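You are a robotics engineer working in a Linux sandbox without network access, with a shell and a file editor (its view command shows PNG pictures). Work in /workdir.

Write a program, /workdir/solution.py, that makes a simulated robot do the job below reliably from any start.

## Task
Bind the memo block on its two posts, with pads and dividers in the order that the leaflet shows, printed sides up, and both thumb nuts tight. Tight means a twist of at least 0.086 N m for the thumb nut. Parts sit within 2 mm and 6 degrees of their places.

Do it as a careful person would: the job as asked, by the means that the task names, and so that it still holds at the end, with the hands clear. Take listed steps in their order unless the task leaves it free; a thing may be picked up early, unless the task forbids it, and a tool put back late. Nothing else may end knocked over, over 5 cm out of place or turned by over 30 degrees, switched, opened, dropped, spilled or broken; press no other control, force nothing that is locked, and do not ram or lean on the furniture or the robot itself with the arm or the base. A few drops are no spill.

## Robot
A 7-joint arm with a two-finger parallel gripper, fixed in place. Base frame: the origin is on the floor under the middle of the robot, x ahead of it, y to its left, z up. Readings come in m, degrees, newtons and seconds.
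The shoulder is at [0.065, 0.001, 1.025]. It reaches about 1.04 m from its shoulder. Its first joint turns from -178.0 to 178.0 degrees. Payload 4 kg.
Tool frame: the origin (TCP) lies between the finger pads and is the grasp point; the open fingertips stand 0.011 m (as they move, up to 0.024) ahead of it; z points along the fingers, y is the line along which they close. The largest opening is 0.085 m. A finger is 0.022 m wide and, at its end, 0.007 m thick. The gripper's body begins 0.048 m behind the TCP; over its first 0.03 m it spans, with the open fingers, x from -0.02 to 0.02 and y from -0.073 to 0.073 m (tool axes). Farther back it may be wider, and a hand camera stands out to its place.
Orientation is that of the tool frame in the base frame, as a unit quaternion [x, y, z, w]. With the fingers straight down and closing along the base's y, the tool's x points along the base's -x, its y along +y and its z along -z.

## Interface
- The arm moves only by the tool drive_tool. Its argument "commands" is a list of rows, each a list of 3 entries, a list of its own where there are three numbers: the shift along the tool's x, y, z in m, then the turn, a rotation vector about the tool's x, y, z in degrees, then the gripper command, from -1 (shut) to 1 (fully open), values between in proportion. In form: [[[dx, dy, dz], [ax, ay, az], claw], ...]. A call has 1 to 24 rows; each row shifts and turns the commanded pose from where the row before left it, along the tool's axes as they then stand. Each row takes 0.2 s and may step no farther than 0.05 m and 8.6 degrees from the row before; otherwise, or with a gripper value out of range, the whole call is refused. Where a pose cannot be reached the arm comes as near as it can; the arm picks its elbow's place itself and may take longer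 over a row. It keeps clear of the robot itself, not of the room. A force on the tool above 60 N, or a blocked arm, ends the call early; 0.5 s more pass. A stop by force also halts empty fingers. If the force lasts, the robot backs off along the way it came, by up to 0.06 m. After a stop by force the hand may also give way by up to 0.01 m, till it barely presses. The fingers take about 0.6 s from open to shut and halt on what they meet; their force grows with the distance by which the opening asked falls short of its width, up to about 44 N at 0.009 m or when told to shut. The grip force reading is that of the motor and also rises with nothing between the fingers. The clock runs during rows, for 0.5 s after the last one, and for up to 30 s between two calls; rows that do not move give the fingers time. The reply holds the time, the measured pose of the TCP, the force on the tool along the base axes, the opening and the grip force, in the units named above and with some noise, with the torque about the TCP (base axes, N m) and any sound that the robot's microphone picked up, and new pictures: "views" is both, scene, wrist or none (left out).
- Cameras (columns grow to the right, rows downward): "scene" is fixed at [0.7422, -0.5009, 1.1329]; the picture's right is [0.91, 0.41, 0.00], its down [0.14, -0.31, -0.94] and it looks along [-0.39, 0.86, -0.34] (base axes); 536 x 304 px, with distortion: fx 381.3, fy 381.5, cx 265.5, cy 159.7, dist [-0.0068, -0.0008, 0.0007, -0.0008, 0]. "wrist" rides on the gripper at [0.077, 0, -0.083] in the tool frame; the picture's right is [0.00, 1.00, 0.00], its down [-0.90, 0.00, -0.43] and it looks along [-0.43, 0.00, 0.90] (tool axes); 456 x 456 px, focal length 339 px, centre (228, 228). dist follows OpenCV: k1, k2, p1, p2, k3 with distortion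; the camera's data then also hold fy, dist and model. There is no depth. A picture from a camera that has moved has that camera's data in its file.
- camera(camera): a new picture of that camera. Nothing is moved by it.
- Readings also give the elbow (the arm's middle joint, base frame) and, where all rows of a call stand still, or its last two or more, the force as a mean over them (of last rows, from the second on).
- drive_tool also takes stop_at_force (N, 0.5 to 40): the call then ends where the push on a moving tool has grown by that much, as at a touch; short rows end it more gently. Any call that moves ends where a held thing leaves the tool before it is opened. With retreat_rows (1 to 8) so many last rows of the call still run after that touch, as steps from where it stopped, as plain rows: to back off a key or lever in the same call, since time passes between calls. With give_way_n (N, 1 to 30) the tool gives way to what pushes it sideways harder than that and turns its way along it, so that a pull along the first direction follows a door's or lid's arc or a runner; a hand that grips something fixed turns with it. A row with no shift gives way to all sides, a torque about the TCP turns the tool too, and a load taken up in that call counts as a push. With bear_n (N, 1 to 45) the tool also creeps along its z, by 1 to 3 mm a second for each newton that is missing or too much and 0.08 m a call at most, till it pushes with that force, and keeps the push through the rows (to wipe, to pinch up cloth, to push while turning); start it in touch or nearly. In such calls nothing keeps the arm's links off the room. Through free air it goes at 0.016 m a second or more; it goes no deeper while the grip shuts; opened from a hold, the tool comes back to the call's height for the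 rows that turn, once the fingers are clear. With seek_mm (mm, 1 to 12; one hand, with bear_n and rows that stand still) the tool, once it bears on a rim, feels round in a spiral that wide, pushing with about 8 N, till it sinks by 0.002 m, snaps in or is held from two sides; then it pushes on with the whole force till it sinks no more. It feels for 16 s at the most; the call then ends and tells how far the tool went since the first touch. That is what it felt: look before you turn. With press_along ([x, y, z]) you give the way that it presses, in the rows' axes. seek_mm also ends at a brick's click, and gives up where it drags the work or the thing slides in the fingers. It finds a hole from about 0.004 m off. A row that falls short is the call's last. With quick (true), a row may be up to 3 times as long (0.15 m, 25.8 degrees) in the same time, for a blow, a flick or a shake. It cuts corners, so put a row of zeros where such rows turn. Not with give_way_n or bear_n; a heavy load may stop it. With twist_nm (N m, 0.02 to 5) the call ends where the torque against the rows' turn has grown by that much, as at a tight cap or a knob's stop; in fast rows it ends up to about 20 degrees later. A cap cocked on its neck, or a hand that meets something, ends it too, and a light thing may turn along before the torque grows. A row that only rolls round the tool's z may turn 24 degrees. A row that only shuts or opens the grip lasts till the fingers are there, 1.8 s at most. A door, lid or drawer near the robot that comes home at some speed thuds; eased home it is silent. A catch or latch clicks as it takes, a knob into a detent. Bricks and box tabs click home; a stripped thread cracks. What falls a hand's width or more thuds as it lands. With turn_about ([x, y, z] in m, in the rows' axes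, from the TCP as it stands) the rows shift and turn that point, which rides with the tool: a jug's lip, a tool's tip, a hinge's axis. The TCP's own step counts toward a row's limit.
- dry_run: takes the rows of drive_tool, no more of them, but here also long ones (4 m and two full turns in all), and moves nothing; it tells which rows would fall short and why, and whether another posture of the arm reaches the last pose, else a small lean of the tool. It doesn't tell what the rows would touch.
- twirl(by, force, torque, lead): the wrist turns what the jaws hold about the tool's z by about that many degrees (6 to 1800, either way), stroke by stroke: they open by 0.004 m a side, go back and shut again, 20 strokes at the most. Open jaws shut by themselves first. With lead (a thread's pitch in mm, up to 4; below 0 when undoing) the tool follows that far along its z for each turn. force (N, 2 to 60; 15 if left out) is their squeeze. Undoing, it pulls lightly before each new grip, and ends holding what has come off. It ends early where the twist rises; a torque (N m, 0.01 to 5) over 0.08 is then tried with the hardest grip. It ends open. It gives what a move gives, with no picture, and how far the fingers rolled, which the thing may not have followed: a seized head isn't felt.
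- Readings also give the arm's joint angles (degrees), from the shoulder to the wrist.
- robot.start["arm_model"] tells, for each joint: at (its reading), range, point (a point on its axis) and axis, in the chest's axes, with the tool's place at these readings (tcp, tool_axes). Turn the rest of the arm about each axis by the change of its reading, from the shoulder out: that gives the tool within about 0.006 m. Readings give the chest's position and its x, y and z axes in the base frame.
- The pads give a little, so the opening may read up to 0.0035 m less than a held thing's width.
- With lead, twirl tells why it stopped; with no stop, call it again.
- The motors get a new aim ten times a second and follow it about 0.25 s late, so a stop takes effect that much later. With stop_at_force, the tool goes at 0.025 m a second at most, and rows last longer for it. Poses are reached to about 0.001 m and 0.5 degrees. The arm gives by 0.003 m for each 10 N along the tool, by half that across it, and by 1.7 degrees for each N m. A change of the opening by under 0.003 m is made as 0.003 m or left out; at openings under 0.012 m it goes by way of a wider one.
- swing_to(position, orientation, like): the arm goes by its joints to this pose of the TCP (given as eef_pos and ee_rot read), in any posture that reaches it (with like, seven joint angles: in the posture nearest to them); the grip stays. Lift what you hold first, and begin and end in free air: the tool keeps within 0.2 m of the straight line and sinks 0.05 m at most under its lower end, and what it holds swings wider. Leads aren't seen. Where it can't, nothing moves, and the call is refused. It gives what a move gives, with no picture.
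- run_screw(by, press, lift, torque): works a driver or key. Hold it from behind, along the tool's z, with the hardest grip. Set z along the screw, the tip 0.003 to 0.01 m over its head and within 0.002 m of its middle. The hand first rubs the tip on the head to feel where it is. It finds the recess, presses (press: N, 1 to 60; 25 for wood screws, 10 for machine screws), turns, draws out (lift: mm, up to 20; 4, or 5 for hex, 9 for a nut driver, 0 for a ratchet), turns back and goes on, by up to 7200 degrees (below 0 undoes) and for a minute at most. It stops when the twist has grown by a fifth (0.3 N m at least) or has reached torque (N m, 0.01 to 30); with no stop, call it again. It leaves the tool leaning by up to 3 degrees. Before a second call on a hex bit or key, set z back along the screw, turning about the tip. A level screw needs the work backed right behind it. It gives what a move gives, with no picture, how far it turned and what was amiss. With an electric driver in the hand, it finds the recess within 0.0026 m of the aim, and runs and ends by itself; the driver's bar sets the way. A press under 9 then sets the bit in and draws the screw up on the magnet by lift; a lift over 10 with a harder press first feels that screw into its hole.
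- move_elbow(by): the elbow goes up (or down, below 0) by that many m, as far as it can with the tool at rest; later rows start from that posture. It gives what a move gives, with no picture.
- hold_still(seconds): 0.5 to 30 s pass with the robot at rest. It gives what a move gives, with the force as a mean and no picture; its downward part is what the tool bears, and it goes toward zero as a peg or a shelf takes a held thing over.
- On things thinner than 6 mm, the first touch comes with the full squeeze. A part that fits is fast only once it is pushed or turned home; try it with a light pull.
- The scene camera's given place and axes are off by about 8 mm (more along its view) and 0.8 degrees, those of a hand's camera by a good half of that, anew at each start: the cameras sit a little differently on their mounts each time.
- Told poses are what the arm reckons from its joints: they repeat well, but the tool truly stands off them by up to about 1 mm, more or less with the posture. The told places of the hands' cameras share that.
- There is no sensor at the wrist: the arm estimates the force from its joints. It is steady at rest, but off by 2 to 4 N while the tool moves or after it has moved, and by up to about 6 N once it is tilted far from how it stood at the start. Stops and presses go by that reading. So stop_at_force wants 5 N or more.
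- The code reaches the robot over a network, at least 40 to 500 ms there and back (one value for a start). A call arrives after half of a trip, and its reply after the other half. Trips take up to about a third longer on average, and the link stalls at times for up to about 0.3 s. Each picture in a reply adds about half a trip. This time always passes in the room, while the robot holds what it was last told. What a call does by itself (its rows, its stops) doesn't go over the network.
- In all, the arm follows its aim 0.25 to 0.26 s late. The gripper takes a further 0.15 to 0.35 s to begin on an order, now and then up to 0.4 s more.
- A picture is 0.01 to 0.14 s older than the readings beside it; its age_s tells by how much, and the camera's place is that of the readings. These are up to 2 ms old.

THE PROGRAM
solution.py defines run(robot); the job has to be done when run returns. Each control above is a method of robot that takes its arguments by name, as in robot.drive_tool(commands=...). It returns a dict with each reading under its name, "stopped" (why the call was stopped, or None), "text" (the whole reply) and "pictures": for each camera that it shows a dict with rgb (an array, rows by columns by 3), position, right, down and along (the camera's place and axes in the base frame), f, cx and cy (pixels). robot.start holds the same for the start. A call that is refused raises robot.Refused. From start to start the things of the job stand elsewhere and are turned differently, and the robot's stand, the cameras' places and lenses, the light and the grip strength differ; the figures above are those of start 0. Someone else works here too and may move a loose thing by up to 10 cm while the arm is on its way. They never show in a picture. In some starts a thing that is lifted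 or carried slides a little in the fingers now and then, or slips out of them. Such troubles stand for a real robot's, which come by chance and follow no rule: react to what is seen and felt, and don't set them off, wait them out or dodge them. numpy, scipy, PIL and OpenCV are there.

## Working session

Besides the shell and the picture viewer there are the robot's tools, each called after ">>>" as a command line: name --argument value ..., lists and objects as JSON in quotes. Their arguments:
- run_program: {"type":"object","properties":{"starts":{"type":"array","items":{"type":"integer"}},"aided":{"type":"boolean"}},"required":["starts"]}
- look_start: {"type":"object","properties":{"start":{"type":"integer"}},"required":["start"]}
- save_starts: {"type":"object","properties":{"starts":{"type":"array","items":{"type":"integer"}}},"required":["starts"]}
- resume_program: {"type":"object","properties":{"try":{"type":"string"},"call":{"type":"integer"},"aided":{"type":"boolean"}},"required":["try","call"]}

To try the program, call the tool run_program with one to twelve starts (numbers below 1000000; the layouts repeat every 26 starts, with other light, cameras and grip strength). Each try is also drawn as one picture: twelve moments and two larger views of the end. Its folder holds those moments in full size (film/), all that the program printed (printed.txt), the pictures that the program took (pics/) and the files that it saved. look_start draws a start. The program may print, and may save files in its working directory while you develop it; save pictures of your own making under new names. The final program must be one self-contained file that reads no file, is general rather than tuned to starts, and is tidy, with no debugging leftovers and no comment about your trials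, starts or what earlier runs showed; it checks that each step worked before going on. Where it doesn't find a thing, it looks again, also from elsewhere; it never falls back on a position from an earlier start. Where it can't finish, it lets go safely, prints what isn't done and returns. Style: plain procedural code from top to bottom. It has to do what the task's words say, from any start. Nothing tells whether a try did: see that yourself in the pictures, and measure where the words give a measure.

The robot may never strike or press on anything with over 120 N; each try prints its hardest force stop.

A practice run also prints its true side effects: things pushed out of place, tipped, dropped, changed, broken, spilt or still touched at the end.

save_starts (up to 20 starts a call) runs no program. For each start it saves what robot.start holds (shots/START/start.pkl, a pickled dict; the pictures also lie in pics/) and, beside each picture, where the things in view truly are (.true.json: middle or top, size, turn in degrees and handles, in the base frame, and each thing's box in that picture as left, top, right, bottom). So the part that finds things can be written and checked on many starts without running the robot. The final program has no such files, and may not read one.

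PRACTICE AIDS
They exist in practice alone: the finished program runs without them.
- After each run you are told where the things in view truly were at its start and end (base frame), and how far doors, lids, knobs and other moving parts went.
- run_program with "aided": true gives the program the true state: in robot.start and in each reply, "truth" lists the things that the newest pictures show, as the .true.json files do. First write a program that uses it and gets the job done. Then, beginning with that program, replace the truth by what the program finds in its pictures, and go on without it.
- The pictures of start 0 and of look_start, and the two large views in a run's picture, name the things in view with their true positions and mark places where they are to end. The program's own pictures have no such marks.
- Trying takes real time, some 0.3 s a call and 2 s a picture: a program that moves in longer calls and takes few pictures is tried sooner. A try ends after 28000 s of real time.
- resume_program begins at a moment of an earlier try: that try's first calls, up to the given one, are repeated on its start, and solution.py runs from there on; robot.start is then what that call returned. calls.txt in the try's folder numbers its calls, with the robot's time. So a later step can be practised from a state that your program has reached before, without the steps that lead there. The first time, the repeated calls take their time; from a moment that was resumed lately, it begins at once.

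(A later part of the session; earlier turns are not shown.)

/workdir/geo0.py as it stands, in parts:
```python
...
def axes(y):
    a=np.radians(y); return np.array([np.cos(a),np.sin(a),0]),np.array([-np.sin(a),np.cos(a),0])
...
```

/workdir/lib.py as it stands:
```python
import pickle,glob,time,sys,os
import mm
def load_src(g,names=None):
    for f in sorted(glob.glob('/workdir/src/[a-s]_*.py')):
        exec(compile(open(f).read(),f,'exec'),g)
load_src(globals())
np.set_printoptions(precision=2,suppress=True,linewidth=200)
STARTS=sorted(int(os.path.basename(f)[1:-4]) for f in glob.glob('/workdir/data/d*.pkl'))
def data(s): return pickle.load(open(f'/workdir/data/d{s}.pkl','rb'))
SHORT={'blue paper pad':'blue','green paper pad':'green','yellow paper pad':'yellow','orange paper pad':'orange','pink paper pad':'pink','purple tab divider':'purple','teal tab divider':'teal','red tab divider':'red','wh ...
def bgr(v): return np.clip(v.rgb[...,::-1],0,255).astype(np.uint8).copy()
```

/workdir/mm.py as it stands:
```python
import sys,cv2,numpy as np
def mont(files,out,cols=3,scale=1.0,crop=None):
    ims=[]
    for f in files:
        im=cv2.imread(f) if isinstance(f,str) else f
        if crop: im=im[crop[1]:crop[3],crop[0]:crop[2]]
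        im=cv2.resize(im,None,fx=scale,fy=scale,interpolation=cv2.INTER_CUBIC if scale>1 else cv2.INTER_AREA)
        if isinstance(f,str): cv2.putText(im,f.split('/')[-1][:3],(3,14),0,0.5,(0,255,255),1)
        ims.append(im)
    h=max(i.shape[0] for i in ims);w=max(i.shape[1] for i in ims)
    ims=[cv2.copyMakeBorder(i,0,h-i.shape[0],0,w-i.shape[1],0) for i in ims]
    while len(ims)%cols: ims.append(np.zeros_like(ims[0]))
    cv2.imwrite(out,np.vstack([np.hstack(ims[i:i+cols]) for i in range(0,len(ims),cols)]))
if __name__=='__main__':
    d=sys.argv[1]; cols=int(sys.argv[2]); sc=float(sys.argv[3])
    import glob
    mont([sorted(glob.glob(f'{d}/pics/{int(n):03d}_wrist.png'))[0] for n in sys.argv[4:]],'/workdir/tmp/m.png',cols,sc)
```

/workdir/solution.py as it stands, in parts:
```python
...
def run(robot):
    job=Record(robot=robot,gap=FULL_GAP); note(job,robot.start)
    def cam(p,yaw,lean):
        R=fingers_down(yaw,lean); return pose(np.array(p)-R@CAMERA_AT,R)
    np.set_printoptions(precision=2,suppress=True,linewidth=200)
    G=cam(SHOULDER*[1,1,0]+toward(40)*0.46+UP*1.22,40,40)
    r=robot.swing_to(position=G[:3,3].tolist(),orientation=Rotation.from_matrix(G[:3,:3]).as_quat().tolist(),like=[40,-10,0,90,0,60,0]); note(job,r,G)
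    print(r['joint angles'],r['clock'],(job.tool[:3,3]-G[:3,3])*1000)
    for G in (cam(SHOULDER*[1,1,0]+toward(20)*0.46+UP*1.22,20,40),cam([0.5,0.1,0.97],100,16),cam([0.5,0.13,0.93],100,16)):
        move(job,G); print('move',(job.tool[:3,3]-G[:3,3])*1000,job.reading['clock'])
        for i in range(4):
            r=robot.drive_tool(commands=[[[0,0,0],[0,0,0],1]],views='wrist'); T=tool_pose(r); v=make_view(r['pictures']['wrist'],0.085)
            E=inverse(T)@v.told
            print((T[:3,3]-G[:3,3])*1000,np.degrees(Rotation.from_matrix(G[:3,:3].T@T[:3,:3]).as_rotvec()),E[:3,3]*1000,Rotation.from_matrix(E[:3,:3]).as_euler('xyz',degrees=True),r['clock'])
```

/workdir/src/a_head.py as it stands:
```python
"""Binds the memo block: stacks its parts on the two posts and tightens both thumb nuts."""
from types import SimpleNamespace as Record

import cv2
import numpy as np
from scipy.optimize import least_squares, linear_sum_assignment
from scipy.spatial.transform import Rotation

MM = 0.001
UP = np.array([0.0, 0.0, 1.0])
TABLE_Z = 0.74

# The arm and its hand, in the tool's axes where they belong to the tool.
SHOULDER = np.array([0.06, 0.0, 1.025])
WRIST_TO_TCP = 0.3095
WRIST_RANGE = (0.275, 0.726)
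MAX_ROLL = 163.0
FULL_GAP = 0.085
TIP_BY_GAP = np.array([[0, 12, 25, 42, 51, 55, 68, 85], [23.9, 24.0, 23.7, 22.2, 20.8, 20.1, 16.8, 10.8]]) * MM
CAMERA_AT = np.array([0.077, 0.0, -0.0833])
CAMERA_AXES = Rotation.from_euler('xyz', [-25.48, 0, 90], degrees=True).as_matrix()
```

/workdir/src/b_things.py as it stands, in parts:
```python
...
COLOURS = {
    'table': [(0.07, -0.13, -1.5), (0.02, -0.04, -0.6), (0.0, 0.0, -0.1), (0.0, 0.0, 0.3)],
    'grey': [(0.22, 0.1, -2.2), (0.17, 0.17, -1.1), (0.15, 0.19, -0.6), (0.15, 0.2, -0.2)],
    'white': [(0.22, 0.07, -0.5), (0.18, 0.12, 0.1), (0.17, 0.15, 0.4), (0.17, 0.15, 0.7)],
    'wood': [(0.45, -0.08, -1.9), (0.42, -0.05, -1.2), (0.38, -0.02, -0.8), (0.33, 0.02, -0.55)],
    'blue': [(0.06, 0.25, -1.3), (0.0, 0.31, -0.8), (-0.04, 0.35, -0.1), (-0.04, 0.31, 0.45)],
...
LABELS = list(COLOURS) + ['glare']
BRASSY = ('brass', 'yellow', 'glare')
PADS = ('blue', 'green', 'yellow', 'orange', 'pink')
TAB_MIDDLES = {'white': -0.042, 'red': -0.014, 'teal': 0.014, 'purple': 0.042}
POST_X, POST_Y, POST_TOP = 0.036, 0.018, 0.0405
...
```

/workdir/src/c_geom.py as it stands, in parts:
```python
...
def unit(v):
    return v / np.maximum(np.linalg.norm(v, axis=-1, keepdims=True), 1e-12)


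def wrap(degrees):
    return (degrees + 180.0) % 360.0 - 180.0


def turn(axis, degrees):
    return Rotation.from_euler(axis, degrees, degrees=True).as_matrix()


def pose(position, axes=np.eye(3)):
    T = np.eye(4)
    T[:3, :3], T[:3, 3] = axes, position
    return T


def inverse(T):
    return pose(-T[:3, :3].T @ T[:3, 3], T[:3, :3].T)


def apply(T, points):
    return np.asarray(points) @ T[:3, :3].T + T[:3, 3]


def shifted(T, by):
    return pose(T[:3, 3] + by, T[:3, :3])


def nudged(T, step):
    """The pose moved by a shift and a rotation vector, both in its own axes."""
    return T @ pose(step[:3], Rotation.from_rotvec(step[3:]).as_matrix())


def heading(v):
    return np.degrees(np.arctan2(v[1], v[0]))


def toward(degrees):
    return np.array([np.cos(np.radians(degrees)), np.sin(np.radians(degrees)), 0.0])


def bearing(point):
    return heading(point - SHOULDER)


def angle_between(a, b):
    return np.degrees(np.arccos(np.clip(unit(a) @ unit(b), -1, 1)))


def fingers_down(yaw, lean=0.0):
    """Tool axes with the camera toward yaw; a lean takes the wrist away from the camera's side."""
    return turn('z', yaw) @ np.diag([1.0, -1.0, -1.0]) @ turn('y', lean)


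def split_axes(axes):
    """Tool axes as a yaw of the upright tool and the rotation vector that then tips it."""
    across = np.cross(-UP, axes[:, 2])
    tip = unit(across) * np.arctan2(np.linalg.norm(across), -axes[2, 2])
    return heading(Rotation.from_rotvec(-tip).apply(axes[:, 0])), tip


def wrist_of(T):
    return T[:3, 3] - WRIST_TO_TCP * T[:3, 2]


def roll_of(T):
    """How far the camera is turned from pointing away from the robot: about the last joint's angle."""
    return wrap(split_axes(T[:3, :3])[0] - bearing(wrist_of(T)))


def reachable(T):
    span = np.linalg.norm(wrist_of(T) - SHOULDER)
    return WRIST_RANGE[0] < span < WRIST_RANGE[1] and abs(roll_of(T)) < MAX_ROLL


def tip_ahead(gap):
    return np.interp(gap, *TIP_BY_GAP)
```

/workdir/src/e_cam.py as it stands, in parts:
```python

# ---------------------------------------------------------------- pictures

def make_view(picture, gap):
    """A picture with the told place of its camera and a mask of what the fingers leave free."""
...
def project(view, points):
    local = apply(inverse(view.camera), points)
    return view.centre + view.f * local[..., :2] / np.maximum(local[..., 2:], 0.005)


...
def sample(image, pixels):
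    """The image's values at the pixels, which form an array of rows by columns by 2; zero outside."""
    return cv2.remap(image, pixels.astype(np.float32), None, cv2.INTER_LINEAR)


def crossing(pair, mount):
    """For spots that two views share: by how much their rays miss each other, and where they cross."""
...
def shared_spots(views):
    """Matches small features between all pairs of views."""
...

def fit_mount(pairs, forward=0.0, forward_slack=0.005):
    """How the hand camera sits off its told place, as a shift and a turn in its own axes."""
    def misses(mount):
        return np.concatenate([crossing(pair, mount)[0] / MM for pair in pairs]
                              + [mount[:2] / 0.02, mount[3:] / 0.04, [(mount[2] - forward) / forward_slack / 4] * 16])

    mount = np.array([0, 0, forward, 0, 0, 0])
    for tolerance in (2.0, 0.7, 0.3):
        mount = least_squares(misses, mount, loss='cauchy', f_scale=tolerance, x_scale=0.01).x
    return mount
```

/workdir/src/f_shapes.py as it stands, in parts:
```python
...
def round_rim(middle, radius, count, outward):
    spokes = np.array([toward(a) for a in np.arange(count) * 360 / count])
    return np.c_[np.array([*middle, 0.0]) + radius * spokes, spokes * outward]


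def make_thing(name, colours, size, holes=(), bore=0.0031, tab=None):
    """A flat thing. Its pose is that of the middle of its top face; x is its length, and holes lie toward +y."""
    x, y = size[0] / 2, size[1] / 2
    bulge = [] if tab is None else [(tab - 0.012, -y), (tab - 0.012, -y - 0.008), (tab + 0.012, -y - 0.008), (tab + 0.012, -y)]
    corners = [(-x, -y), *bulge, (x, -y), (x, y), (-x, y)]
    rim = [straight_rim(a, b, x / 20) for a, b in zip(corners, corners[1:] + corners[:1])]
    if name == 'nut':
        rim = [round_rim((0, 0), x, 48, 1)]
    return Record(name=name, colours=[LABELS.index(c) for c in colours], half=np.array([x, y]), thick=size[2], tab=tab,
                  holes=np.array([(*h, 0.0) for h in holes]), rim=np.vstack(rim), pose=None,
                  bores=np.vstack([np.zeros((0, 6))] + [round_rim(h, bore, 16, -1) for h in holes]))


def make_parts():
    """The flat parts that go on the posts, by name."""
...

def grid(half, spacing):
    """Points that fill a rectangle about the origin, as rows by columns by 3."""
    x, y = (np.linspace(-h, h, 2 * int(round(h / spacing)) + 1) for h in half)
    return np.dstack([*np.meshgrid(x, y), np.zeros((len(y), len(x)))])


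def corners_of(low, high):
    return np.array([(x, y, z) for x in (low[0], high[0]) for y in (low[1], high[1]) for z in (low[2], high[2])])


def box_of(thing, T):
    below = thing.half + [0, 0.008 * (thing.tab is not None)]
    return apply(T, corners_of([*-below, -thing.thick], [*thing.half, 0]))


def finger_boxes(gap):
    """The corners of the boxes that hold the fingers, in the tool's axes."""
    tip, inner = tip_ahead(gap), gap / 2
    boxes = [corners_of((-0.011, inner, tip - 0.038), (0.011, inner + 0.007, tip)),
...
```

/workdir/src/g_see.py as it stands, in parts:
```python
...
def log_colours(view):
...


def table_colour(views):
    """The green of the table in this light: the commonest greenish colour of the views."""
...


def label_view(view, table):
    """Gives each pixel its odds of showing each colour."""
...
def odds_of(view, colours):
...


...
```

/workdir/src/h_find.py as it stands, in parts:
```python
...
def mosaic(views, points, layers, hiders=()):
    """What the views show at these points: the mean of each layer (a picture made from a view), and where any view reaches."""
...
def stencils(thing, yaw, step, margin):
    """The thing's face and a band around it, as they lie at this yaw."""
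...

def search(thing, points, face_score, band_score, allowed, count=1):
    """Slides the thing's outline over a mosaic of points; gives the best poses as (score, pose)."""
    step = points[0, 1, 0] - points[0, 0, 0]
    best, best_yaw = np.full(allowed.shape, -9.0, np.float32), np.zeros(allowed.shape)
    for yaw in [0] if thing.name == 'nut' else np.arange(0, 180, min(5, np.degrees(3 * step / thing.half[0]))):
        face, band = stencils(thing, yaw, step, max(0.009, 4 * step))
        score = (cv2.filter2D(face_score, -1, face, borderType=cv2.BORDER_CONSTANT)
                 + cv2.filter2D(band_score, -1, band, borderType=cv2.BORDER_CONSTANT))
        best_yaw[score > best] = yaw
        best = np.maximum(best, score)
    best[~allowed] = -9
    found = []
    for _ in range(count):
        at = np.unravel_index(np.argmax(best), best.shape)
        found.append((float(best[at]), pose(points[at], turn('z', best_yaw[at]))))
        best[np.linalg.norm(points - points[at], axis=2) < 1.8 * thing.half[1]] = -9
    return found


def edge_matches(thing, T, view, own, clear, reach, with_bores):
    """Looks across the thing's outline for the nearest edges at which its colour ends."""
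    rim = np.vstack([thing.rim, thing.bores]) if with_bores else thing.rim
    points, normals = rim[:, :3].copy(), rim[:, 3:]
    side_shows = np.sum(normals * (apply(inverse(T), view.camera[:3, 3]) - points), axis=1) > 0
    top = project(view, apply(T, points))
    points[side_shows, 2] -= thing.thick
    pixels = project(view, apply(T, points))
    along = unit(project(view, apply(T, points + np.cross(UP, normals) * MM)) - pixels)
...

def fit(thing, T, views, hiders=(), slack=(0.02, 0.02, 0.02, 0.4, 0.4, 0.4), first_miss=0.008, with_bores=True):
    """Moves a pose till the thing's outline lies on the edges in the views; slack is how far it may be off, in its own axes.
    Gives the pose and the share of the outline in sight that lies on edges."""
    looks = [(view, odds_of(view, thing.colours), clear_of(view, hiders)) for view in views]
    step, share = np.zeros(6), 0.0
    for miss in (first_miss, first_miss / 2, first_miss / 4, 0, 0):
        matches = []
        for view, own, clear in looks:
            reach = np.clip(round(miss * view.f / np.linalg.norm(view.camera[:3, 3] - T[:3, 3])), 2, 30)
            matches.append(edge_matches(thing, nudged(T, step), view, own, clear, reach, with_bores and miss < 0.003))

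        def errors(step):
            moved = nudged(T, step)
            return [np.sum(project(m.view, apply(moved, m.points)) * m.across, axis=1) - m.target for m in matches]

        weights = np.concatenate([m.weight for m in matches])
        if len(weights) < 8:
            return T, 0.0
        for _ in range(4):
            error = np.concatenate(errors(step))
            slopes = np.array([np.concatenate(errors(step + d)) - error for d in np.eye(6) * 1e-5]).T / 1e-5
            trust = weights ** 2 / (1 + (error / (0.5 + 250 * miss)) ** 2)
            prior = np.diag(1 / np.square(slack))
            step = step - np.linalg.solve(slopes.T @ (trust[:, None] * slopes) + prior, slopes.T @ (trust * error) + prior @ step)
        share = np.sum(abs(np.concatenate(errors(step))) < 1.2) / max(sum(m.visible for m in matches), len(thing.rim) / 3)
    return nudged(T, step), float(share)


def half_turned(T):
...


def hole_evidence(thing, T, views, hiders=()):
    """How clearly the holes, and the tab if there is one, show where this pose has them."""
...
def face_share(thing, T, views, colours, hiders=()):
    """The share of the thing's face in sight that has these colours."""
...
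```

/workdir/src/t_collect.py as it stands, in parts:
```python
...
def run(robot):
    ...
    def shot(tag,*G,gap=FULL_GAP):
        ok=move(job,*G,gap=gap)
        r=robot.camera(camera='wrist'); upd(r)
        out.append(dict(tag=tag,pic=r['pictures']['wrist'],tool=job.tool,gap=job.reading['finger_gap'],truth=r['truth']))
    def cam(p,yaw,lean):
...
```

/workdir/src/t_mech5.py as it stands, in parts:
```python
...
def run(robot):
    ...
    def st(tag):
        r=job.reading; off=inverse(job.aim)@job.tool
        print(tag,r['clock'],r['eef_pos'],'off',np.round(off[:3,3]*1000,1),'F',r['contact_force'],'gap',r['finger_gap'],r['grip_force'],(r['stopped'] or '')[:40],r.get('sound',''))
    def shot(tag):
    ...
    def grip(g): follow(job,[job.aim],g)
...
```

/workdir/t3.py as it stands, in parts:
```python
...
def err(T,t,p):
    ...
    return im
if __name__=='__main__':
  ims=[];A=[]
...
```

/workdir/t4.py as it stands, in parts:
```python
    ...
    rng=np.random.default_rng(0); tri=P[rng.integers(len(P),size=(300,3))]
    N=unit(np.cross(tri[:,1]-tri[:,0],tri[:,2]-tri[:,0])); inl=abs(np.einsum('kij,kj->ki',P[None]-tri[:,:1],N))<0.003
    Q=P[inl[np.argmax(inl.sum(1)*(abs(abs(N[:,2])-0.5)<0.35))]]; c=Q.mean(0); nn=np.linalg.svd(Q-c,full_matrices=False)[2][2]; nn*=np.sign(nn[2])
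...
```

View /workdir/tmp/m.png

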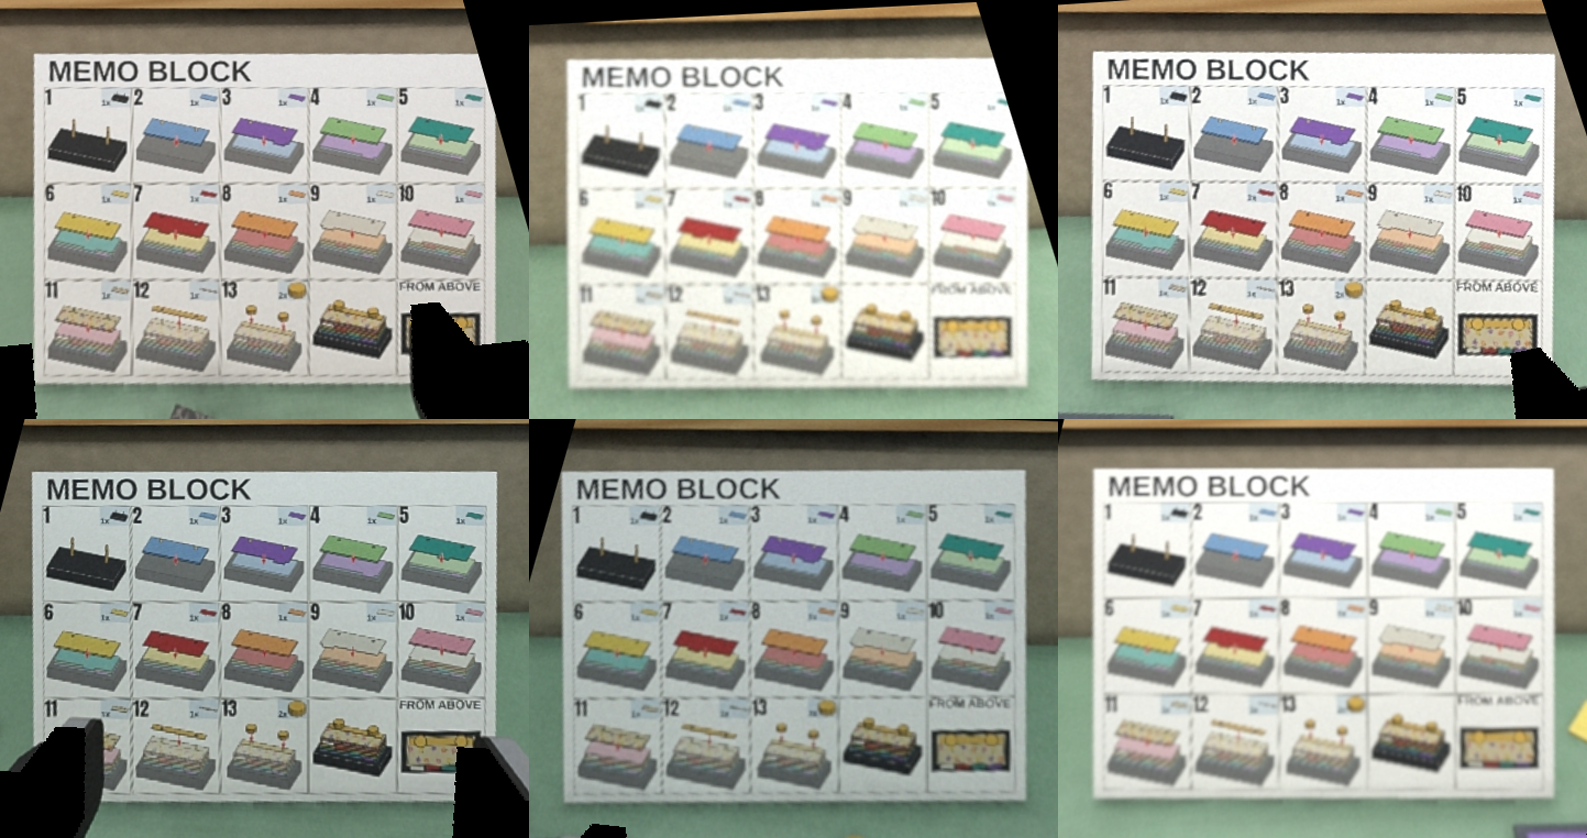

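```bash
cd /workdir && python3 - <<'E'
s=open('src/e_cam.py').read()
i=s.index('def fit_mount')
s=s[:i]+'''def fit_mount(pairs, level_pairs=(), level=0.0):
    """How the hand camera sits off its told place, as a shift and a turn in its own axes.
    The spots of the level pairs are known to lie at that height."""
    def misses(mount):
        heights = [crossing(pair, mount)[1][:, 2] - level for pair in level_pairs]
        apart = [crossing(pair, mount)[0] for pair in [*pairs, *level_pairs]]
        return np.concatenate(apart + heights + [mount[:3] / 20, mount[3:] / 40]) / MM

    mount = np.zeros(6)
    for tolerance in (4.0, 1.0, 0.3):
        mount = least_squares(misses, mount, loss='cauchy', f_scale=tolerance, x_scale=0.01).x
    return mount
'''
open('src/e_cam.py','w').write(s)
s=open('src/h_find.py').read()
i=s.index('def search'); j=s.index('def edge_matches')
s=s[:i]+'''def search(thing, points, face_score, band_score, yaws=None):
    """Slides the thing's outline over a mosaic of points; gives the best score and its pose."""
    step = points[0, 1, 0] - points[0, 0, 0]
    if yaws is None:
        yaws = [0] if thing.name == 'nut' else np.arange(0, 180, min(5, np.degrees(3 * step / thing.half[0])))
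    found = []
    for yaw in yaws:
        face, band = stencils(thing, yaw, step, max(0.009, 4 * step))
        score = (cv2.filter2D(face_score, -1, face, borderType=cv2.BORDER_CONSTANT)
                 + cv2.filter2D(band_score, -1, band, borderType=cv2.BORDER_CONSTANT))
        at = np.unravel_index(np.argmax(score), score.shape)
        found.append((float(score[at]), pose(points[at], turn('z', yaw))))
    return max(found, key=lambda entry: entry[0])


'''+s[j:]
s=s.replace("slack=(0.02, 0.02, 0.02, 0.4, 0.4, 0.4), first_miss","slack=FREE, first_miss")
open('src/h_find.py','w').write(s)
s=open('src/b_things.py').read()
s+='''BASE_HEIGHT, BOARD_HEIGHT, RAIL_HEIGHT = 0.026, 0.006, 0.007
RAILS = [(x, y) for x in (-0.123, -0.027, 0.027, 0.123) for y in (-0.092, 0.0, 0.092)]
PINS = [(-0.105, -0.092), (-0.045, -0.092), (0.045, 0.092), (0.105, 0.092)]
SHEET_COLOURS = [LABELS.index(c) for c in (*PADS, *TAB_MIDDLES, 'cream', 'brass')]

# How far a fit may move a thing, along and about its own axes.
FREE = (0.02, 0.02, 0.02, 0.4, 0.4, 0.4)
NEARLY_LEVEL = (0.02, 0.02, 0.0005, 0.006, 0.006, 0.4)
LEVEL = (0.02, 0.02, 0.0003, 0.0002, 0.0002, 0.4)
'''
open('src/b_things.py','w').write(s)
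s=open('src/f_shapes.py').read()
s=s.replace('''def grid(half''','''def make_nut():
    return make_thing('nut', (*BRASSY, 'cream', 'orange'), (0.022, 0.022, 0.013))


def grid(half''')
open('src/f_shapes.py','w').write(s)
E
cat > src/i_scene.py <<'E'


# ---------------------------------------------------------------- the scene

def table_bearing(picture):
    """The direction of the green table, from the scene camera's picture."""
    view = make_view(picture, FULL_GAP)
    red, blue, level = np.moveaxis(log_colours(view), 2, 0)
    points = grid((0.9, 0.9), 0.01) + TABLE_Z * UP
    green = sample(((red < -0.06) & (blue < -0.06) & (level > 3.5)).astype(np.float32), project(view, points)) > 0.5
    spots = points[green & (abs(np.linalg.norm(points[..., :2], axis=2) - 0.6) < 0.3)]
    return np.percentile(heading((spots - SHOULDER).T), [4, 96]).mean()


def find_leaflet(job, views, pairs):
    """The leaflet is the leaning plane with the most spots on it."""
    spots = np.vstack([places[abs(miss) < 1.5 * MM] for miss, places in (crossing(pair, job.mount) for pair in pairs)])
    spots = spots[spots[:, 2] > job.table_z + 0.04]
    if len(spots) < 15:
        return False
    threes = spots[np.random.default_rng(0).integers(len(spots), size=(400, 3))]
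    normals = unit(np.cross(threes[:, 1] - threes[:, 0], threes[:, 2] - threes[:, 0]))
    on_plane = abs(np.einsum('kij,kj->ki', spots - threes[:, :1], normals)) < 3 * MM
    spots = spots[on_plane[np.argmax(on_plane.sum(axis=1) * (abs(abs(normals[:, 2]) - 0.5) < 0.3))]]
    normal = np.linalg.svd(spots - spots.mean(axis=0), full_matrices=False)[2][2]
    normal *= np.sign(normal[2])
    across = unit(np.cross(UP, normal))
    plane, points = pose(spots.mean(axis=0), np.c_[across, np.cross(normal, across), normal]), grid((0.4, 0.32), 0.004)
    paper, seen = mosaic(views, apply(plane, points), [lambda v: odds_of(v, job.leaflet.colours)])
    score, T = search(job.leaflet, points, (paper - 0.3) * seen, -paper, yaws=[0])
    job.leaflet.pose, share = fit(job.leaflet, plane @ T, views, first_miss=0.012)
    return score > 0.1 and share > 0.4


def read_order(job, view):
    """The pads and dividers in the order of the leaflet's steps 2 to 10, each of which draws its part above the rest."""
    tints = log_colours(view)[..., :2].copy()
    paper = np.median(sample(tints, project(view, apply(job.leaflet.pose, grid((0.07, 0.006), 0.002) + [0.1, 0.135, 0]))), axis=(0, 1))
    drawn = []
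    for cell in range(1, 10):
        patch = grid((0.02, 0.004), 0.001) + [0.0804 * (cell % 5 - 2) + 0.001, 0.081 - 0.0875 * (cell // 5), 0]
        drawn.append(np.median(sample(tints, project(view, apply(job.leaflet.pose, patch))), axis=(0, 1)) - paper)
    names = [*PADS, *TAB_MIDDLES]
    known = np.array([np.subtract(COLOURS[name][2], COLOURS['white'][2])[:2] for name in names])
    misfit = np.linalg.norm(np.array(drawn)[:, None] - known, axis=2)
    job.misfit = misfit
    return [names[k] for k in linear_sum_assignment(misfit ** 2)[1]]


def map_table(job, views):
    """Lays a grid over the green table and its surroundings, and finds the two boards on it."""
    points = grid((0.7, 0.7), 0.004) + SHOULDER * [1, 1, 0] + 0.55 * toward(job.bearing) + job.table_z * UP
    green, grey, other, seen = mosaic(views, points, [lambda v, c=c: odds_of(v, c) for c in
                                                      ([LABELS.index('table')], [LABELS.index('grey')], SHEET_COLOURS)], fixed_boxes(job))
    patches = cv2.morphologyEx((green > 0.6).astype(np.uint8), cv2.MORPH_OPEN, np.ones((5, 5)))
    count, numbers, stats, _ = cv2.connectedComponentsWithStats(patches)
    large = np.isin(numbers, [k for k in range(1, count) if stats[k, cv2.CC_STAT_AREA] > 300])
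    hull = cv2.convexHull(cv2.findNonZero(large.astype(np.uint8)))
    on_table = cv2.fillConvexPoly(np.zeros_like(patches), hull, 1)
    outline = points[hull[:, 0, 1], hull[:, 0, 0]]
    job.outline = outline[:, :2].astype(np.float32)
    middle, half = (outline.max(axis=0) + outline.min(axis=0)) / 2, np.ptp(outline, axis=0)[:2] / 2 + 0.1
    job.points = grid(np.ceil(half / 0.002) * 0.002, 0.002) + middle * [1, 1, 0]
    inside = cv2.fillConvexPoly(np.zeros(job.points.shape[:2], np.uint8), ((job.outline - job.points[0, 0, :2]) / 0.002).astype(np.int32), 1)
    job.near_table = np.maximum(inside, 0.3 * (cv2.distanceTransform(1 - inside, cv2.DIST_L2, 5) < 40)).astype(np.float32)
    job.boards = []
    for _ in range(2):
        board = make_thing('board', ['grey'], (0.286, 0.264, BOARD_HEIGHT))
        score, T = search(board, points + BOARD_HEIGHT * UP, (1.5 * grey + other - 0.5) * seen * on_table, -grey * on_table)
        turns = [fit(board, T @ pose(np.zeros(3), turn('z', yaw)), views, fixed_boxes(job), LEVEL, 0.012) for yaw in (0, 90)]
        board.pose, share = max(turns, key=lambda entry: entry[1])
        if score > 0.3:
            job.boards.append(board)
            on_table[(abs(apply(inverse(board.pose), points)[..., :2]) < board.half).all(axis=2)] = 0


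def stack_height(job):
    return sum(part.thick for part in job.stack)


def post_tops(job):
    return apply(job.base.pose, [(-POST_X, POST_Y, POST_TOP), (POST_X, POST_Y, POST_TOP)])


def fixed_boxes(job, with_base=True):
    """Boxes around the leaflet and the memo block, which hide the table and have the colours of loose parts."""
    boxes = [apply(job.leaflet.pose, corners_of((-0.216, -0.156, -0.03), (0.216, 0.156, 0.004)))]
    if with_base and job.base.pose is not None:
        boxes += [box_of(job.base, job.base.pose)] + stack_boxes(job, job.base.pose, 0.003)
    return boxes


def stack_boxes(job, T, margin):
    boxes = [corners_of((x - 0.004, POST_Y - 0.004, 0), (x + 0.004, POST_Y + 0.004, POST_TOP)) for x in (-POST_X, POST_X)]
    if job.stack:
        boxes.append(corners_of((-0.061, -0.026, 0), (0.061, 0.028, stack_height(job))))
    boxes += [corners_of((x - 0.011, POST_Y - 0.011, 0), (x + 0.011, POST_Y + 0.011, POST_TOP + 0.012)) for x in job.nuts_on]
    return [apply(T, box + margin * np.sign(box - box.mean(axis=0))) for box in boxes]


def scan(job, thing, views, height, hiders):
    """Where on the table the views show the thing best, as a score and a level pose. Other parts may cover some of it."""
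    points = job.points + height * UP
    others = [c for c in SHEET_COLOURS if c not in thing.colours]
    own, other, seen = mosaic(views, points, [lambda v: odds_of(v, thing.colours), lambda v: odds_of(v, others)], hiders)
    spots = cv2.erode(((own > 0.5) & (job.near_table > 0)).astype(np.uint8), np.ones((2, 2)))
    if spots.sum() < 20:
        return 0.0, None
    left, top, width, length = cv2.boundingRect(spots)
    area = np.s_[max(top - 40, 0):top + length + 40, max(left - 40, 0):left + width + 40]
    face = (1.5 * own + 0.65 * other - 0.5) * seen * job.near_table
    return search(thing, points[area], face[area], -2 * (own * job.near_table)[area])


def settle_pose(thing, T, views, hiders, slack, first_miss=0.008):
    """Fits a thing from a rough pose, and tells by its holes which way round it lies."""
    T, share = fit(thing, T, views, hiders, slack, first_miss, with_bores=False)
    if len(thing.holes):
        T = max((T, half_turned(T)), key=lambda way: hole_evidence(thing, way, views, hiders))
    return fit(thing, T, views, hiders, slack, 0.004)


def in_sight(thing, T, views, hiders=()):
    """The share of the thing's face that the views reach."""
    return mosaic(views, apply(T, grid(thing.half, thing.half[1] / 4)), [], hiders)[0].mean()


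def look_alikes(job, thing):
    """Boxes around the other loose things that share a colour with this one."""
    rivals = {'strip': ('yellow', 'cover', 'white', 'nut'), 'nut': ('yellow', 'orange', 'cover', 'white', 'strip', 'nut')}
    boxes = [box_of(other, other.pose) for other in job.loose
             if other is not thing and other.pose is not None and other.name in rivals.get(thing.name, ())]
    return [box + 0.003 * unit(box - box.mean(axis=0)) for box in boxes]


def refresh(job, views, hiders=()):
    """Brings the poses of the loose things up to date. One that isn't where the views should show it has no pose."""
    for thing in job.loose:
        hidden = fixed_boxes(job) + look_alikes(job, thing) + list(hiders)
        height = job.table_z + 0.014 if thing.pose is None else thing.pose[2, 3]
        score, T = scan(job, thing, views, height, hidden)
        expected = thing.pose is not None and in_sight(thing, thing.pose, views, hidden) > 0.6
        if score < (0.4 if thing.name == 'nut' else 0.12 if expected or thing.pose is None else 0.55):
            thing.pose = None if expected else thing.pose
            continue
        shows = face_share(thing, T, views, thing.colours, hidden) * in_sight(thing, T, views, hidden)
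        slack = np.array(FREE if shows > (0.5 if thing.name == 'cover' else 0.7) else NEARLY_LEVEL)
        slack[3] = min(slack[3], 0.01) if thing.name == 'strip' else slack[3]
        T, thing.share = settle_pose(thing, T, views, hidden, slack)
        thing.pose, thing.score = T, score
E
cat > t5.py <<'E'
from t3 import *
def newjob(d):
    job=Record(table_z=TABLE_Z,stack=[],nuts_on=[],bearing=table_bearing(d['start']['pictures']['scene']),parts=make_parts())
    job.loose=list(job.parts.values())+[make_nut(),make_nut()]
    job.leaflet=make_thing('leaflet',['white','grey'],(0.42,0.3,0.001)); job.base=make_thing('base',['grey','white','cream'],(0.14,0.074,BASE_HEIGHT))
    return job
if __name__=='__main__':
  ims=[]
  for s in STARTS:
    t0=time.time()
    d=data(s); V=[make_view(x['pic'],x['gap']) for x in d['shots'][:6]]; job=newjob(d); tc=table_colour(V[:5])
    for v in V: label_view(v,tc)
    pairs=shared_spots(V); job.mount=fit_mount(pairs)
    for v in V: v.camera=nudged(v.told,job.mount)
    ok=find_leaflet(job,V,pairs); order=read_order(job,V[5]); names=[*PADS,*TAB_MIDDLES]
    mf=job.misfit[np.arange(9),[names.index(o) for o in order]]; second=np.sort(job.misfit,1)[:,1]
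    map_table(job,V[:5]); sc,T=scan(job,job.base,V[:5],TABLE_Z+BASE_HEIGHT,fixed_boxes(job)); job.base.pose,sh=fit(job.base,T,V[:5],fixed_boxes(job),LEVEL)
    refresh(job,V[:5])
    print(s,ok,order=='blue purple green teal yellow red orange white pink'.split(),mf.max().round(2),(second-mf).min().round(2),'base',round(sc,2),round(sh,2),'t',round(time.time()-t0,1),end=' | ')
    for t in d['truth']:
        n=SHORT.get(t['name'],'board' if t['name'] in('pad board','cover board') else None)
        c=[p for p in job.loose+job.boards+[job.base] if p.name==n and p.pose is not None]
        if n is None: continue
        if not c: print('MISSING',n,end=' '); continue
        p=min(c,key=lambda p:np.linalg.norm(p.pose[:3,3]-t['centre'])); e=err(p.pose,t,p)
        if n in('strip','base','board'): e[3]=wrap(2*e[3])/2
        if n=='nut': e[3]=0
        if n in('base','board'): e[2]=0
        if abs(e[:2]).max()>4 or abs(e[2])>8 or abs(e[3])>3 or abs(e[4])>6: print(n,e.round(0),round(getattr(p,'score',0),2),end=' ')
    print()
E
python3 t5.py
```

```text
Traceback (most recent call last):
  File "/workdir/t5.py", line 18, in <module>
    refresh(job,V[:5])
    ~~~~~~~^^^^^^^^^^^
  File "/workdir/src/i_scene.py", line 146, in refresh
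    shows = face_share(thing, T, views, thing.colours, hidden) * in_sight(thing, T, views, hidden)
                                                                 ~~~~~~~~^^^^^^^^^^^^^^^^^^^^^^^^^
  File "/workdir/src/i_scene.py", line 125, in in_sight
    return mosaic(views, apply(T, grid(thing.half, thing.half[1] / 4)), [], hiders)[0].mean()
           ~~~~~~^^^^^^^^^^^^^^^^^^^^^^^^^^^^^^^^^^^^^^^^^^^^^^^^^^^^^^^^^^^^^^^^^^
  File "/workdir/src/h_find.py", line 11, in mosaic
    sums += [weight * sample(layer(view), pixels) for layer in layers]
ValueError: operands could not be broadcast together with shapes (0,9,19) (0,) (0,9,19) 
```

```bash
cd /workdir && python3 - <<'E'
s=open('src/h_find.py').read()
s=s.replace("        sums += [weight * sample(layer(view), pixels) for layer in layers]\n","        for total, layer in zip(sums, layers):\n            total += weight * sample(layer(view), pixels)\n")
open('src/h_find.py','w').write(s)
E
python3 t5.py
```

```text
104 True True 0.12 0.16 base 0.86 0.72 t 12.0 | red [   0.    3.   -1. -174.    0.] 0.26 nut [-1. -0. -0.  0. 10.] 0.9 nut [ 123. -133.   -0.    0.   10.] 0.9 
105 True True 0.12 0.15 base 0.87 0.75 t 12.4 | base [ 2. -4.  0.  0.  0.] 0 purple [ 1. -5.  1.  0.  1.] 0.7 teal [ 2. -4.  1. -1.  1.] 0.77 yellow [ 2. -4.  3. -0.  4.] 0.88 white [-0. -5.  1.  0.  1.] 0.66 cover [-1. -5.  4. -2. -9.] 0.33 strip [-1. -4.  2.  0.  1.] 0.91 nut [-0. -4. -1.  0. -4.] 0.94 board [-0. -4.  0.  0.  0.] 0 
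107 True True 0.11 0.18 base 0.87 0.77 t 13.1 | nut [-1.  1.  4.  0.  7.] 1.18 
109 True True 0.12 0.16 base 0.76 0.8 t 12.4 | red [-1. -0. -4. -1. 11.] 0.77 nut [-0.  1.  3.  0. 17.] 0.88 
112 True True 0.11 0.18 base 0.83 0.64 t 12.3 | nut [-1. -3.  2.  0.  6.] 0.95 nut [-2. -2.  2.  0. 44.] 0.85 
113 True True 0.11 0.16 base 0.83 0.66 t 12.0 | blue [-2. -8.  8.  1.  2.] 0.83 purple [-6. -3.  8.  0.  1.] 0.58 green [-0. -5.  5.  0.  2.] 0.85 teal [-2. -6.  7.  0.  1.] 0.79 yellow [-7. -4.  8. -1.  2.] 0.95 red [-2. -5. -0. -0.  0.] 0.23 orange [-2. -6.  9. -0.  3.] 0.9 white [-7. -3.  8.  0.  1.] 0.54 pink [-1. -7.  7. -0. -2.] 0.73 cover [-5. -3.  9.  0.  1.] 0.72 strip [-6. -1. 11.  0.  2.] 0.92 nut [-3. -3.  8.  0.  4.] 1.02 board [-1. -5.  0.  0.  0.] 0 
116 True True 0.11 0.18 base 0.87 0.72 t 12.0 | purple [-3. -4.  8. -2.  9.] 0.76 green [-2.  2. -0.  4. -9.] 0.33 cover [-2.  4.  8.  1. -4.] 0.23 nut [  1.   1.  -5.   0. -36.] 0.87 nut [1. 1. 2. 0. 9.] 1.15 
118 True True 0.12 0.17 base 0.85 0.59 t 10.8 | base [-1. -7.  0. -0.  0.] 0 blue [ 1. -6.  1.  0.  3.] 0.76 purple [-2. -6. -0.  0.  2.] 0.72 MISSING green teal [ 1. -6.  0. -0.  2.] 0.82 yellow [-1. -5.  1. -0.  2.] 0.81 red [  2.  -4.  -6.   0. -16.] 0.39 orange [ 4. -6. -1. -1.  0.] 0.63 white [-4. -6. -0.  0.  1.] 0.68 pink [ 2. -5.  1. -0.  1.] 0.18 cover [ -4.  -5.  -3.  -3. -14.] 0.38 strip [-3. -5. -1. -0.  0.] 0.42 nut [ 0. -4.  3.  0. 12.] 1.1 nut [-2. -5.  2.  0. 15.] 0.89 board [ 1. -6.  0. -0.  0.] 0 board [-4. -7.  0. -0.  0.] 0 
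122 True True 0.13 0.17 base 0.88 0.78 t 12.3 | base [-4. -2.  0.  0.  0.] 0 purple [-5. -0.  1. -0.  2.] 0.81 teal [-5. -2. -1.  0.  2.] 0.78 red [ -3.  -2.  -3.   0. -11.] 0.55 cover [-4.  1.  0. -0.  2.] 0.69 nut [ -3.   1.  -3.   0. -26.] 0.92 nut [-2.  1. -1.  0. 11.] 0.96 board [-5. -4.  0.  0.  0.] 0 board [-5.  1.  0. -0.  0.] 0 
123 True True 0.12 0.16 base 0.81 0.84 t 13.1 | cover [  2.  -1.  -1.  -0. -11.] 0.39 strip [-1.  2. 18. -0. 10.] 0.74 nut [-0.  1. -1.  0. 26.] 0.9 nut [-1.  0.  7.  0. 19.] 1.11 
129 True True 0.12 0.16 base 0.88 0.78 t 11.8 | blue [-3. -2.  6. -0. 16.] 0.94 yellow [-4. -1.  3.  0. -1.] 0.92 white [-4. -0.  1.  1.  2.] 0.59 cover [-4. -2.  2.  0.  3.] 0.73 nut [-6. -1.  1.  0.  7.] 0.87 
```

```bash
cd /workdir && python3 - <<'E'
s=open('src/i_scene.py').read()
s=s.replace("    job.misfit = misfit\n","")
i=s.index('def map_table'); j=s.index('def stack_height')
s=s[:i]+'''def map_table(job, views):
    """Finds the green table and the two boards on it, and lays a grid over it and its surroundings."""
    points = grid((0.7, 0.7), 0.004) + SHOULDER * [1, 1, 0] + 0.55 * toward(job.bearing) + job.table_z * UP
    layers = [lambda v, c=c: odds_of(v, c) for c in ([LABELS.index('table')], [LABELS.index('grey')], SHEET_COLOURS)]
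    green, grey, other, seen = mosaic(views, points, layers, [leaflet_box(job)])
    patches = cv2.morphologyEx((green > 0.6).astype(np.uint8), cv2.MORPH_OPEN, np.ones((3, 3)))
    count, numbers, stats, _ = cv2.connectedComponentsWithStats(patches)
    large = np.isin(numbers, [k for k in range(1, count) if stats[k, cv2.CC_STAT_AREA] > 300])
    spots, open_to_boards = [points[large]], seen & (cv2.distanceTransform((~large).astype(np.uint8), cv2.DIST_L2, 5) < 75)
    job.boards = []
    for _ in range(2):
        board = make_thing('board', ['grey'], (0.286, 0.264, BOARD_HEIGHT))
        score, T = search(board, points + BOARD_HEIGHT * UP, (1.5 * grey + other - 0.5) * open_to_boards, 0.3 * green - grey)
        ways = [fit(board, T @ pose(np.zeros(3), turn('z', yaw)), views, [leaflet_box(job)], LEVEL, 0.012) for yaw in (0, 90)]
        board.pose, share = max(ways, key=lambda entry: entry[1])
        if score > 0.3 and share > 0.25:
            job.boards.append(board)
            spots.append(box_of(board, board.pose))
            open_to_boards &= (abs(apply(inverse(board.pose), points)[..., :2]) > board.half).any(axis=2)
    outline = cv2.convexHull(np.vstack(spots)[:, :2].astype(np.float32))[:, 0]
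    middle, half = (outline.max(axis=0) + outline.min(axis=0)) / 2, np.ptp(outline, axis=0) / 2 + 0.1
    job.points = grid(np.ceil(half / 0.002) * 0.002, 0.002) + [*middle, 0]
    job.on_table = cv2.fillConvexPoly(np.zeros(job.points.shape[:2], np.uint8),
                                      ((outline - job.points[0, 0, :2]) / 0.002).astype(np.int32), 1)
    beside = cv2.distanceTransform(1 - job.on_table, cv2.DIST_L2, 5) < 50
    job.near_table = np.maximum(job.on_table, 0.4 * beside).astype(np.float32)


'''+s[j:]
i=s.index('def post_tops'); j=s.index('def scan')
s=s[:i]+'''def leaflet_box(job):
    return apply(job.leaflet.pose, corners_of((-0.216, -0.156, -0.03), (0.216, 0.156, 0.004)))


def post_boxes(job):
    """Boxes around the posts and the nuts that are on them."""
    sizes = [(x, 0.014, 0.015) if x in job.nuts_on else (x, 0.0035, 0.001) for x in (-POST_X, POST_X)]
    return [apply(job.base.pose, corners_of((x - half, POST_Y - half, stack_height(job)), (x + half, POST_Y + half, POST_TOP + above)))
            for x, half, above in sizes]


def stack_boxes(job):
    box = corners_of((-0.062, -0.027, 0), (0.062, 0.029, stack_height(job) + MM))
    return post_boxes(job) + [apply(job.base.pose, box)] * bool(job.stack)


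'''+s[j:]
i=s.index('def look_alikes')
s=s[:i]+'''def look_alikes(job, thing):
    """Boxes around the leaflet and the other things that share a colour with this one."""
    rivals = {'strip': ('yellow', 'cover', 'white', 'nut'), 'nut': ('yellow', 'orange', 'cover', 'white', 'strip', 'nut')}
    boxes = [box_of(other, other.pose) for other in job.loose
             if other is not thing and other.pose is not None and other.name in rivals.get(thing.name, ())]
    return [leaflet_box(job)] + [box + 0.003 * unit(box - box.mean(axis=0)) for box in boxes]


def slack_for(thing, slack):
    """The narrow strip shows too little of its roll for a fit to go by."""
    return (*slack[:3], 0.002, *slack[4:]) if thing.name == 'strip' else slack


def refresh(job, views):
    """Brings the poses of the loose things up to date. One that isn't where the views should show it has no pose."""
    for thing in job.loose:
        old, hidden = thing.pose, look_alikes(job, thing)
        if old is not None and old[2, 3] > job.table_z + BASE_HEIGHT + 0.002:
            hidden += post_boxes(job)
        elif thing.name in ('nut', 'strip', 'white', 'cover'):
            hidden += [box_of(job.base, job.base.pose)] + stack_boxes(job)
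        score, T = scan(job, thing, views, job.table_z + 0.014 if old is None else old[2, 3], hidden)
        expected = old is not None and in_sight(thing, old, views, hidden) > 0.6
        if score < (0.4 if thing.name == 'nut' else 0.12 if expected or old is None else 0.55):
            thing.pose = None if expected else old
            continue
        shows = face_share(thing, T, views, thing.colours, hidden) * in_sight(thing, T, views, hidden)
        tries = [(T, FREE if shows > (0.45 if thing.name == 'cover' else 0.65) else NEARLY_LEVEL)]
        if old is not None and np.linalg.norm(old[:2, 3] - T[:2, 3]) < 0.02:
            tries.append((old, FREE if tries[0][1] is FREE else NEARLY_LEVEL))
        fits = [settle_pose(thing, start, views, hidden, slack_for(thing, slack)) for start, slack in tries]
        thing.pose, thing.share = max(fits, key=lambda entry: entry[1])


def find_base(job, views, hiders=()):
    """Looks for the base anywhere in the views: by the topmost sheet on it, or else by its own outline and its posts."""
    hiders = [leaflet_box(job), *hiders]
    sheets = [part for part in job.stack if part.name != 'strip']
    lead = sheets[-1] if sheets else job.base
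    height = sum(part.thick for part in sheets)
    score, T = scan(job, lead, views, job.table_z + BASE_HEIGHT + height, hiders)
    if score < 0.3:
        return False
    T, share = settle_pose(lead, T, views, hiders, LEVEL)
    if sheets:
        job.base.pose = T @ pose((0, HOLE_Y - POST_Y, -height))
    else:
        posts = np.array([[(x, POST_Y, z) for z in np.linspace(0.015, POST_TOP, 12)] for x in (-POST_X, POST_X)])
        brass = [lambda view: odds_of(view, [LABELS.index(c) for c in ('brass', 'yellow', 'orange')])]
        job.base.pose = max((T, half_turned(T)), key=lambda way: mosaic(views, apply(way, posts), brass, hiders)[0].mean())
    return share > 0.4


def refit_base(job, views, hiders=()):
    """Fits the base exactly, and tells whether it stands where it was thought to."""
    T, share = fit(job.base, job.base.pose, views, [*hiders, *stack_boxes(job)], LEVEL, 0.004)
    there = share > 0.5 and np.linalg.norm(box_of(job.base, T) - box_of(job.base, job.base.pose), axis=1).max() < 0.006
    job.base.pose = T if there else job.base.pose
    return there
'''
open('src/i_scene.py','w').write(s)
s=open('src/f_shapes.py').read()
s=s.replace("(*BRASSY, 'cream', 'orange')","(*BRASSY, 'cream', 'white', 'orange')")
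open('src/f_shapes.py','w').write(s)
E
cat > src/d_arm.py <<'E'


# ---------------------------------------------------------------- moving the arm

def tool_pose(reading):
    return pose(reading['eef_pos'], Rotation.from_quat(reading['ee_rot']).as_matrix())


def note(job, reading, aim=None):
    """Keeps a reply. The commanded pose is the aim, unless the arm has ended somewhere else."""
    job.reading, job.tool = reading, tool_pose(reading)
    off = inverse(job.tool if aim is None else aim) @ job.tool
    near = np.linalg.norm(off[:3, 3]) < 3 * MM and Rotation.from_matrix(off[:3, :3]).magnitude() < 0.025
    job.aim = aim if aim is not None and near else job.tool
    return near


def between(A, B, step=0.04):
    """Poses along the straight line from A to B. The tool keeps its lean and turns the way that its last joint allows."""
    yaw, end_yaw = yaw_of(A), yaw_of(B)
    swing = roll_of(B) - roll_of(A) + wrap(bearing(wrist_of(B)) - bearing(wrist_of(A)))
    lean = turn('z', -yaw) @ A[:3, :3]
    change = Rotation.from_matrix(turn('z', -end_yaw) @ B[:3, :3] @ lean.T).as_rotvec()
    rotation = abs(swing) + np.degrees(np.linalg.norm(change))
    count = int(max(1, np.ceil(np.linalg.norm(B[:3, 3] - A[:3, 3]) / step), np.ceil(rotation / 8.0)))
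    return [pose(A[:3, 3] + k * (B[:3, 3] - A[:3, 3]), turn('z', yaw + k * swing) @ Rotation.from_rotvec(k * change).as_matrix() @ lean)
            for k in np.arange(1, count + 1) / count]


def through(start, *goals, step=0.04):
    path = [start]
    for goal in goals:
        path += between(path[-1], goal, step)
    return path[1:]


def follow(job, path, gap=None, views='none', **options):
    """Drives through the poses, one row each. Tells whether the arm got to the last one unhindered."""
    job.gap = job.gap if gap is None else gap
    claw = float(np.clip(2 * job.gap / FULL_GAP - 1, -1, 1))
    for first in range(0, len(path), 24):
        part, rows, before = path[first:first + 24], [], job.aim
        for T in part:
            step = inverse(before) @ T
            rows.append([step[:3, 3].tolist(), Rotation.from_matrix(step[:3, :3]).as_rotvec(degrees=True).tolist(), claw])
            before = T
        reading = job.robot.drive_tool(commands=rows, views=views, **options)
        if reading['stopped']:
            line = unit(part[-1][:3, 3] - job.aim[:3, 3])
            note(job, reading, shifted(job.aim, line * (line @ (reading['eef_pos'] - job.aim[:3, 3]))))
            return False
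        if not note(job, reading, before):
            return False
    return True


def move(job, *goals, gap=None, step=0.04, **options):
    return follow(job, through(job.aim, *goals, step=step), gap, **options)


def set_gap(job, gap):
    follow(job, [job.aim] * 3, gap)


def feel_toward(job, goal, force=6.0):
    """Goes slowly to the goal, or till the hand touches something. Tells how far short it has stopped."""
    line = unit(goal[:3, 3] - job.aim[:3, 3])
    move(job, goal, step=0.004, stop_at_force=force)
    return line @ (goal[:3, 3] - job.tool[:3, 3])


def settle_at(job, goal, tolerance=0.3 * MM):
    """Moves to the goal and makes up for what the joints' friction leaves over."""
    move(job, goal, step=0.02)
    for _ in range(3):
        follow(job, [job.aim])
        miss = inverse(job.tool) @ goal
        turned = Rotation.from_matrix(miss[:3, :3]).magnitude()
        if not tolerance < max(np.linalg.norm(miss[:3, 3]), 0.06 * turned) < 3 * MM:
            break
        move(job, nudged(job.aim, 0.8 * np.r_[miss[:3, 3], Rotation.from_matrix(miss[:3, :3]).as_rotvec()]))


def swing(job, goal):
    """Goes by the joints to a pose in free air, with the elbow up."""
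    like = [bearing(wrist_of(goal)), 10, 0, 90, 0, 70, roll_of(goal)]
    note(job, job.robot.swing_to(position=goal[:3, 3].tolist(), orientation=Rotation.from_matrix(goal[:3, :3]).as_quat().tolist(),
                                 like=[float(angle) for angle in like]), goal)


def holding(job):
    """Whether the fingers are still shut on the thing that was picked up."""
    return job.held is not None and abs(job.reading['finger_gap'] - 2 * job.held.half[1]) < 4 * MM and job.reading['grip_force'] > 4
E
python3 - <<'E'
s=open('/workdir/src/c_geom.py').read()
i=s.index('def split_axes'); j=s.index('def wrist_of')
s=s[:i]+'''def yaw_of(T):
    """Where the tool's x would point if the tool were stood upright the shortest way."""
    return heading((T[0, 0] - T[1, 1], T[1, 0] + T[0, 1]))


'''+s[j:]
s=s.replace("split_axes(T[:3, :3])[0]","yaw_of(T)")
open('/workdir/src/c_geom.py','w').write(s)
E
cat > src/j_plan.py <<'E'


# ---------------------------------------------------------------- keeping clear of things

def slabs_of(job, without=(), coarse=False):
    """The top faces of all that stands on the table, as (pose, half sizes). The fingertips may brush rigid things,
    so these count a little lower than they are, and loose things a little higher."""
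    slabs = [(job.leaflet.pose @ pose((0, 0, 0.008)), job.leaflet.half + 0.012),
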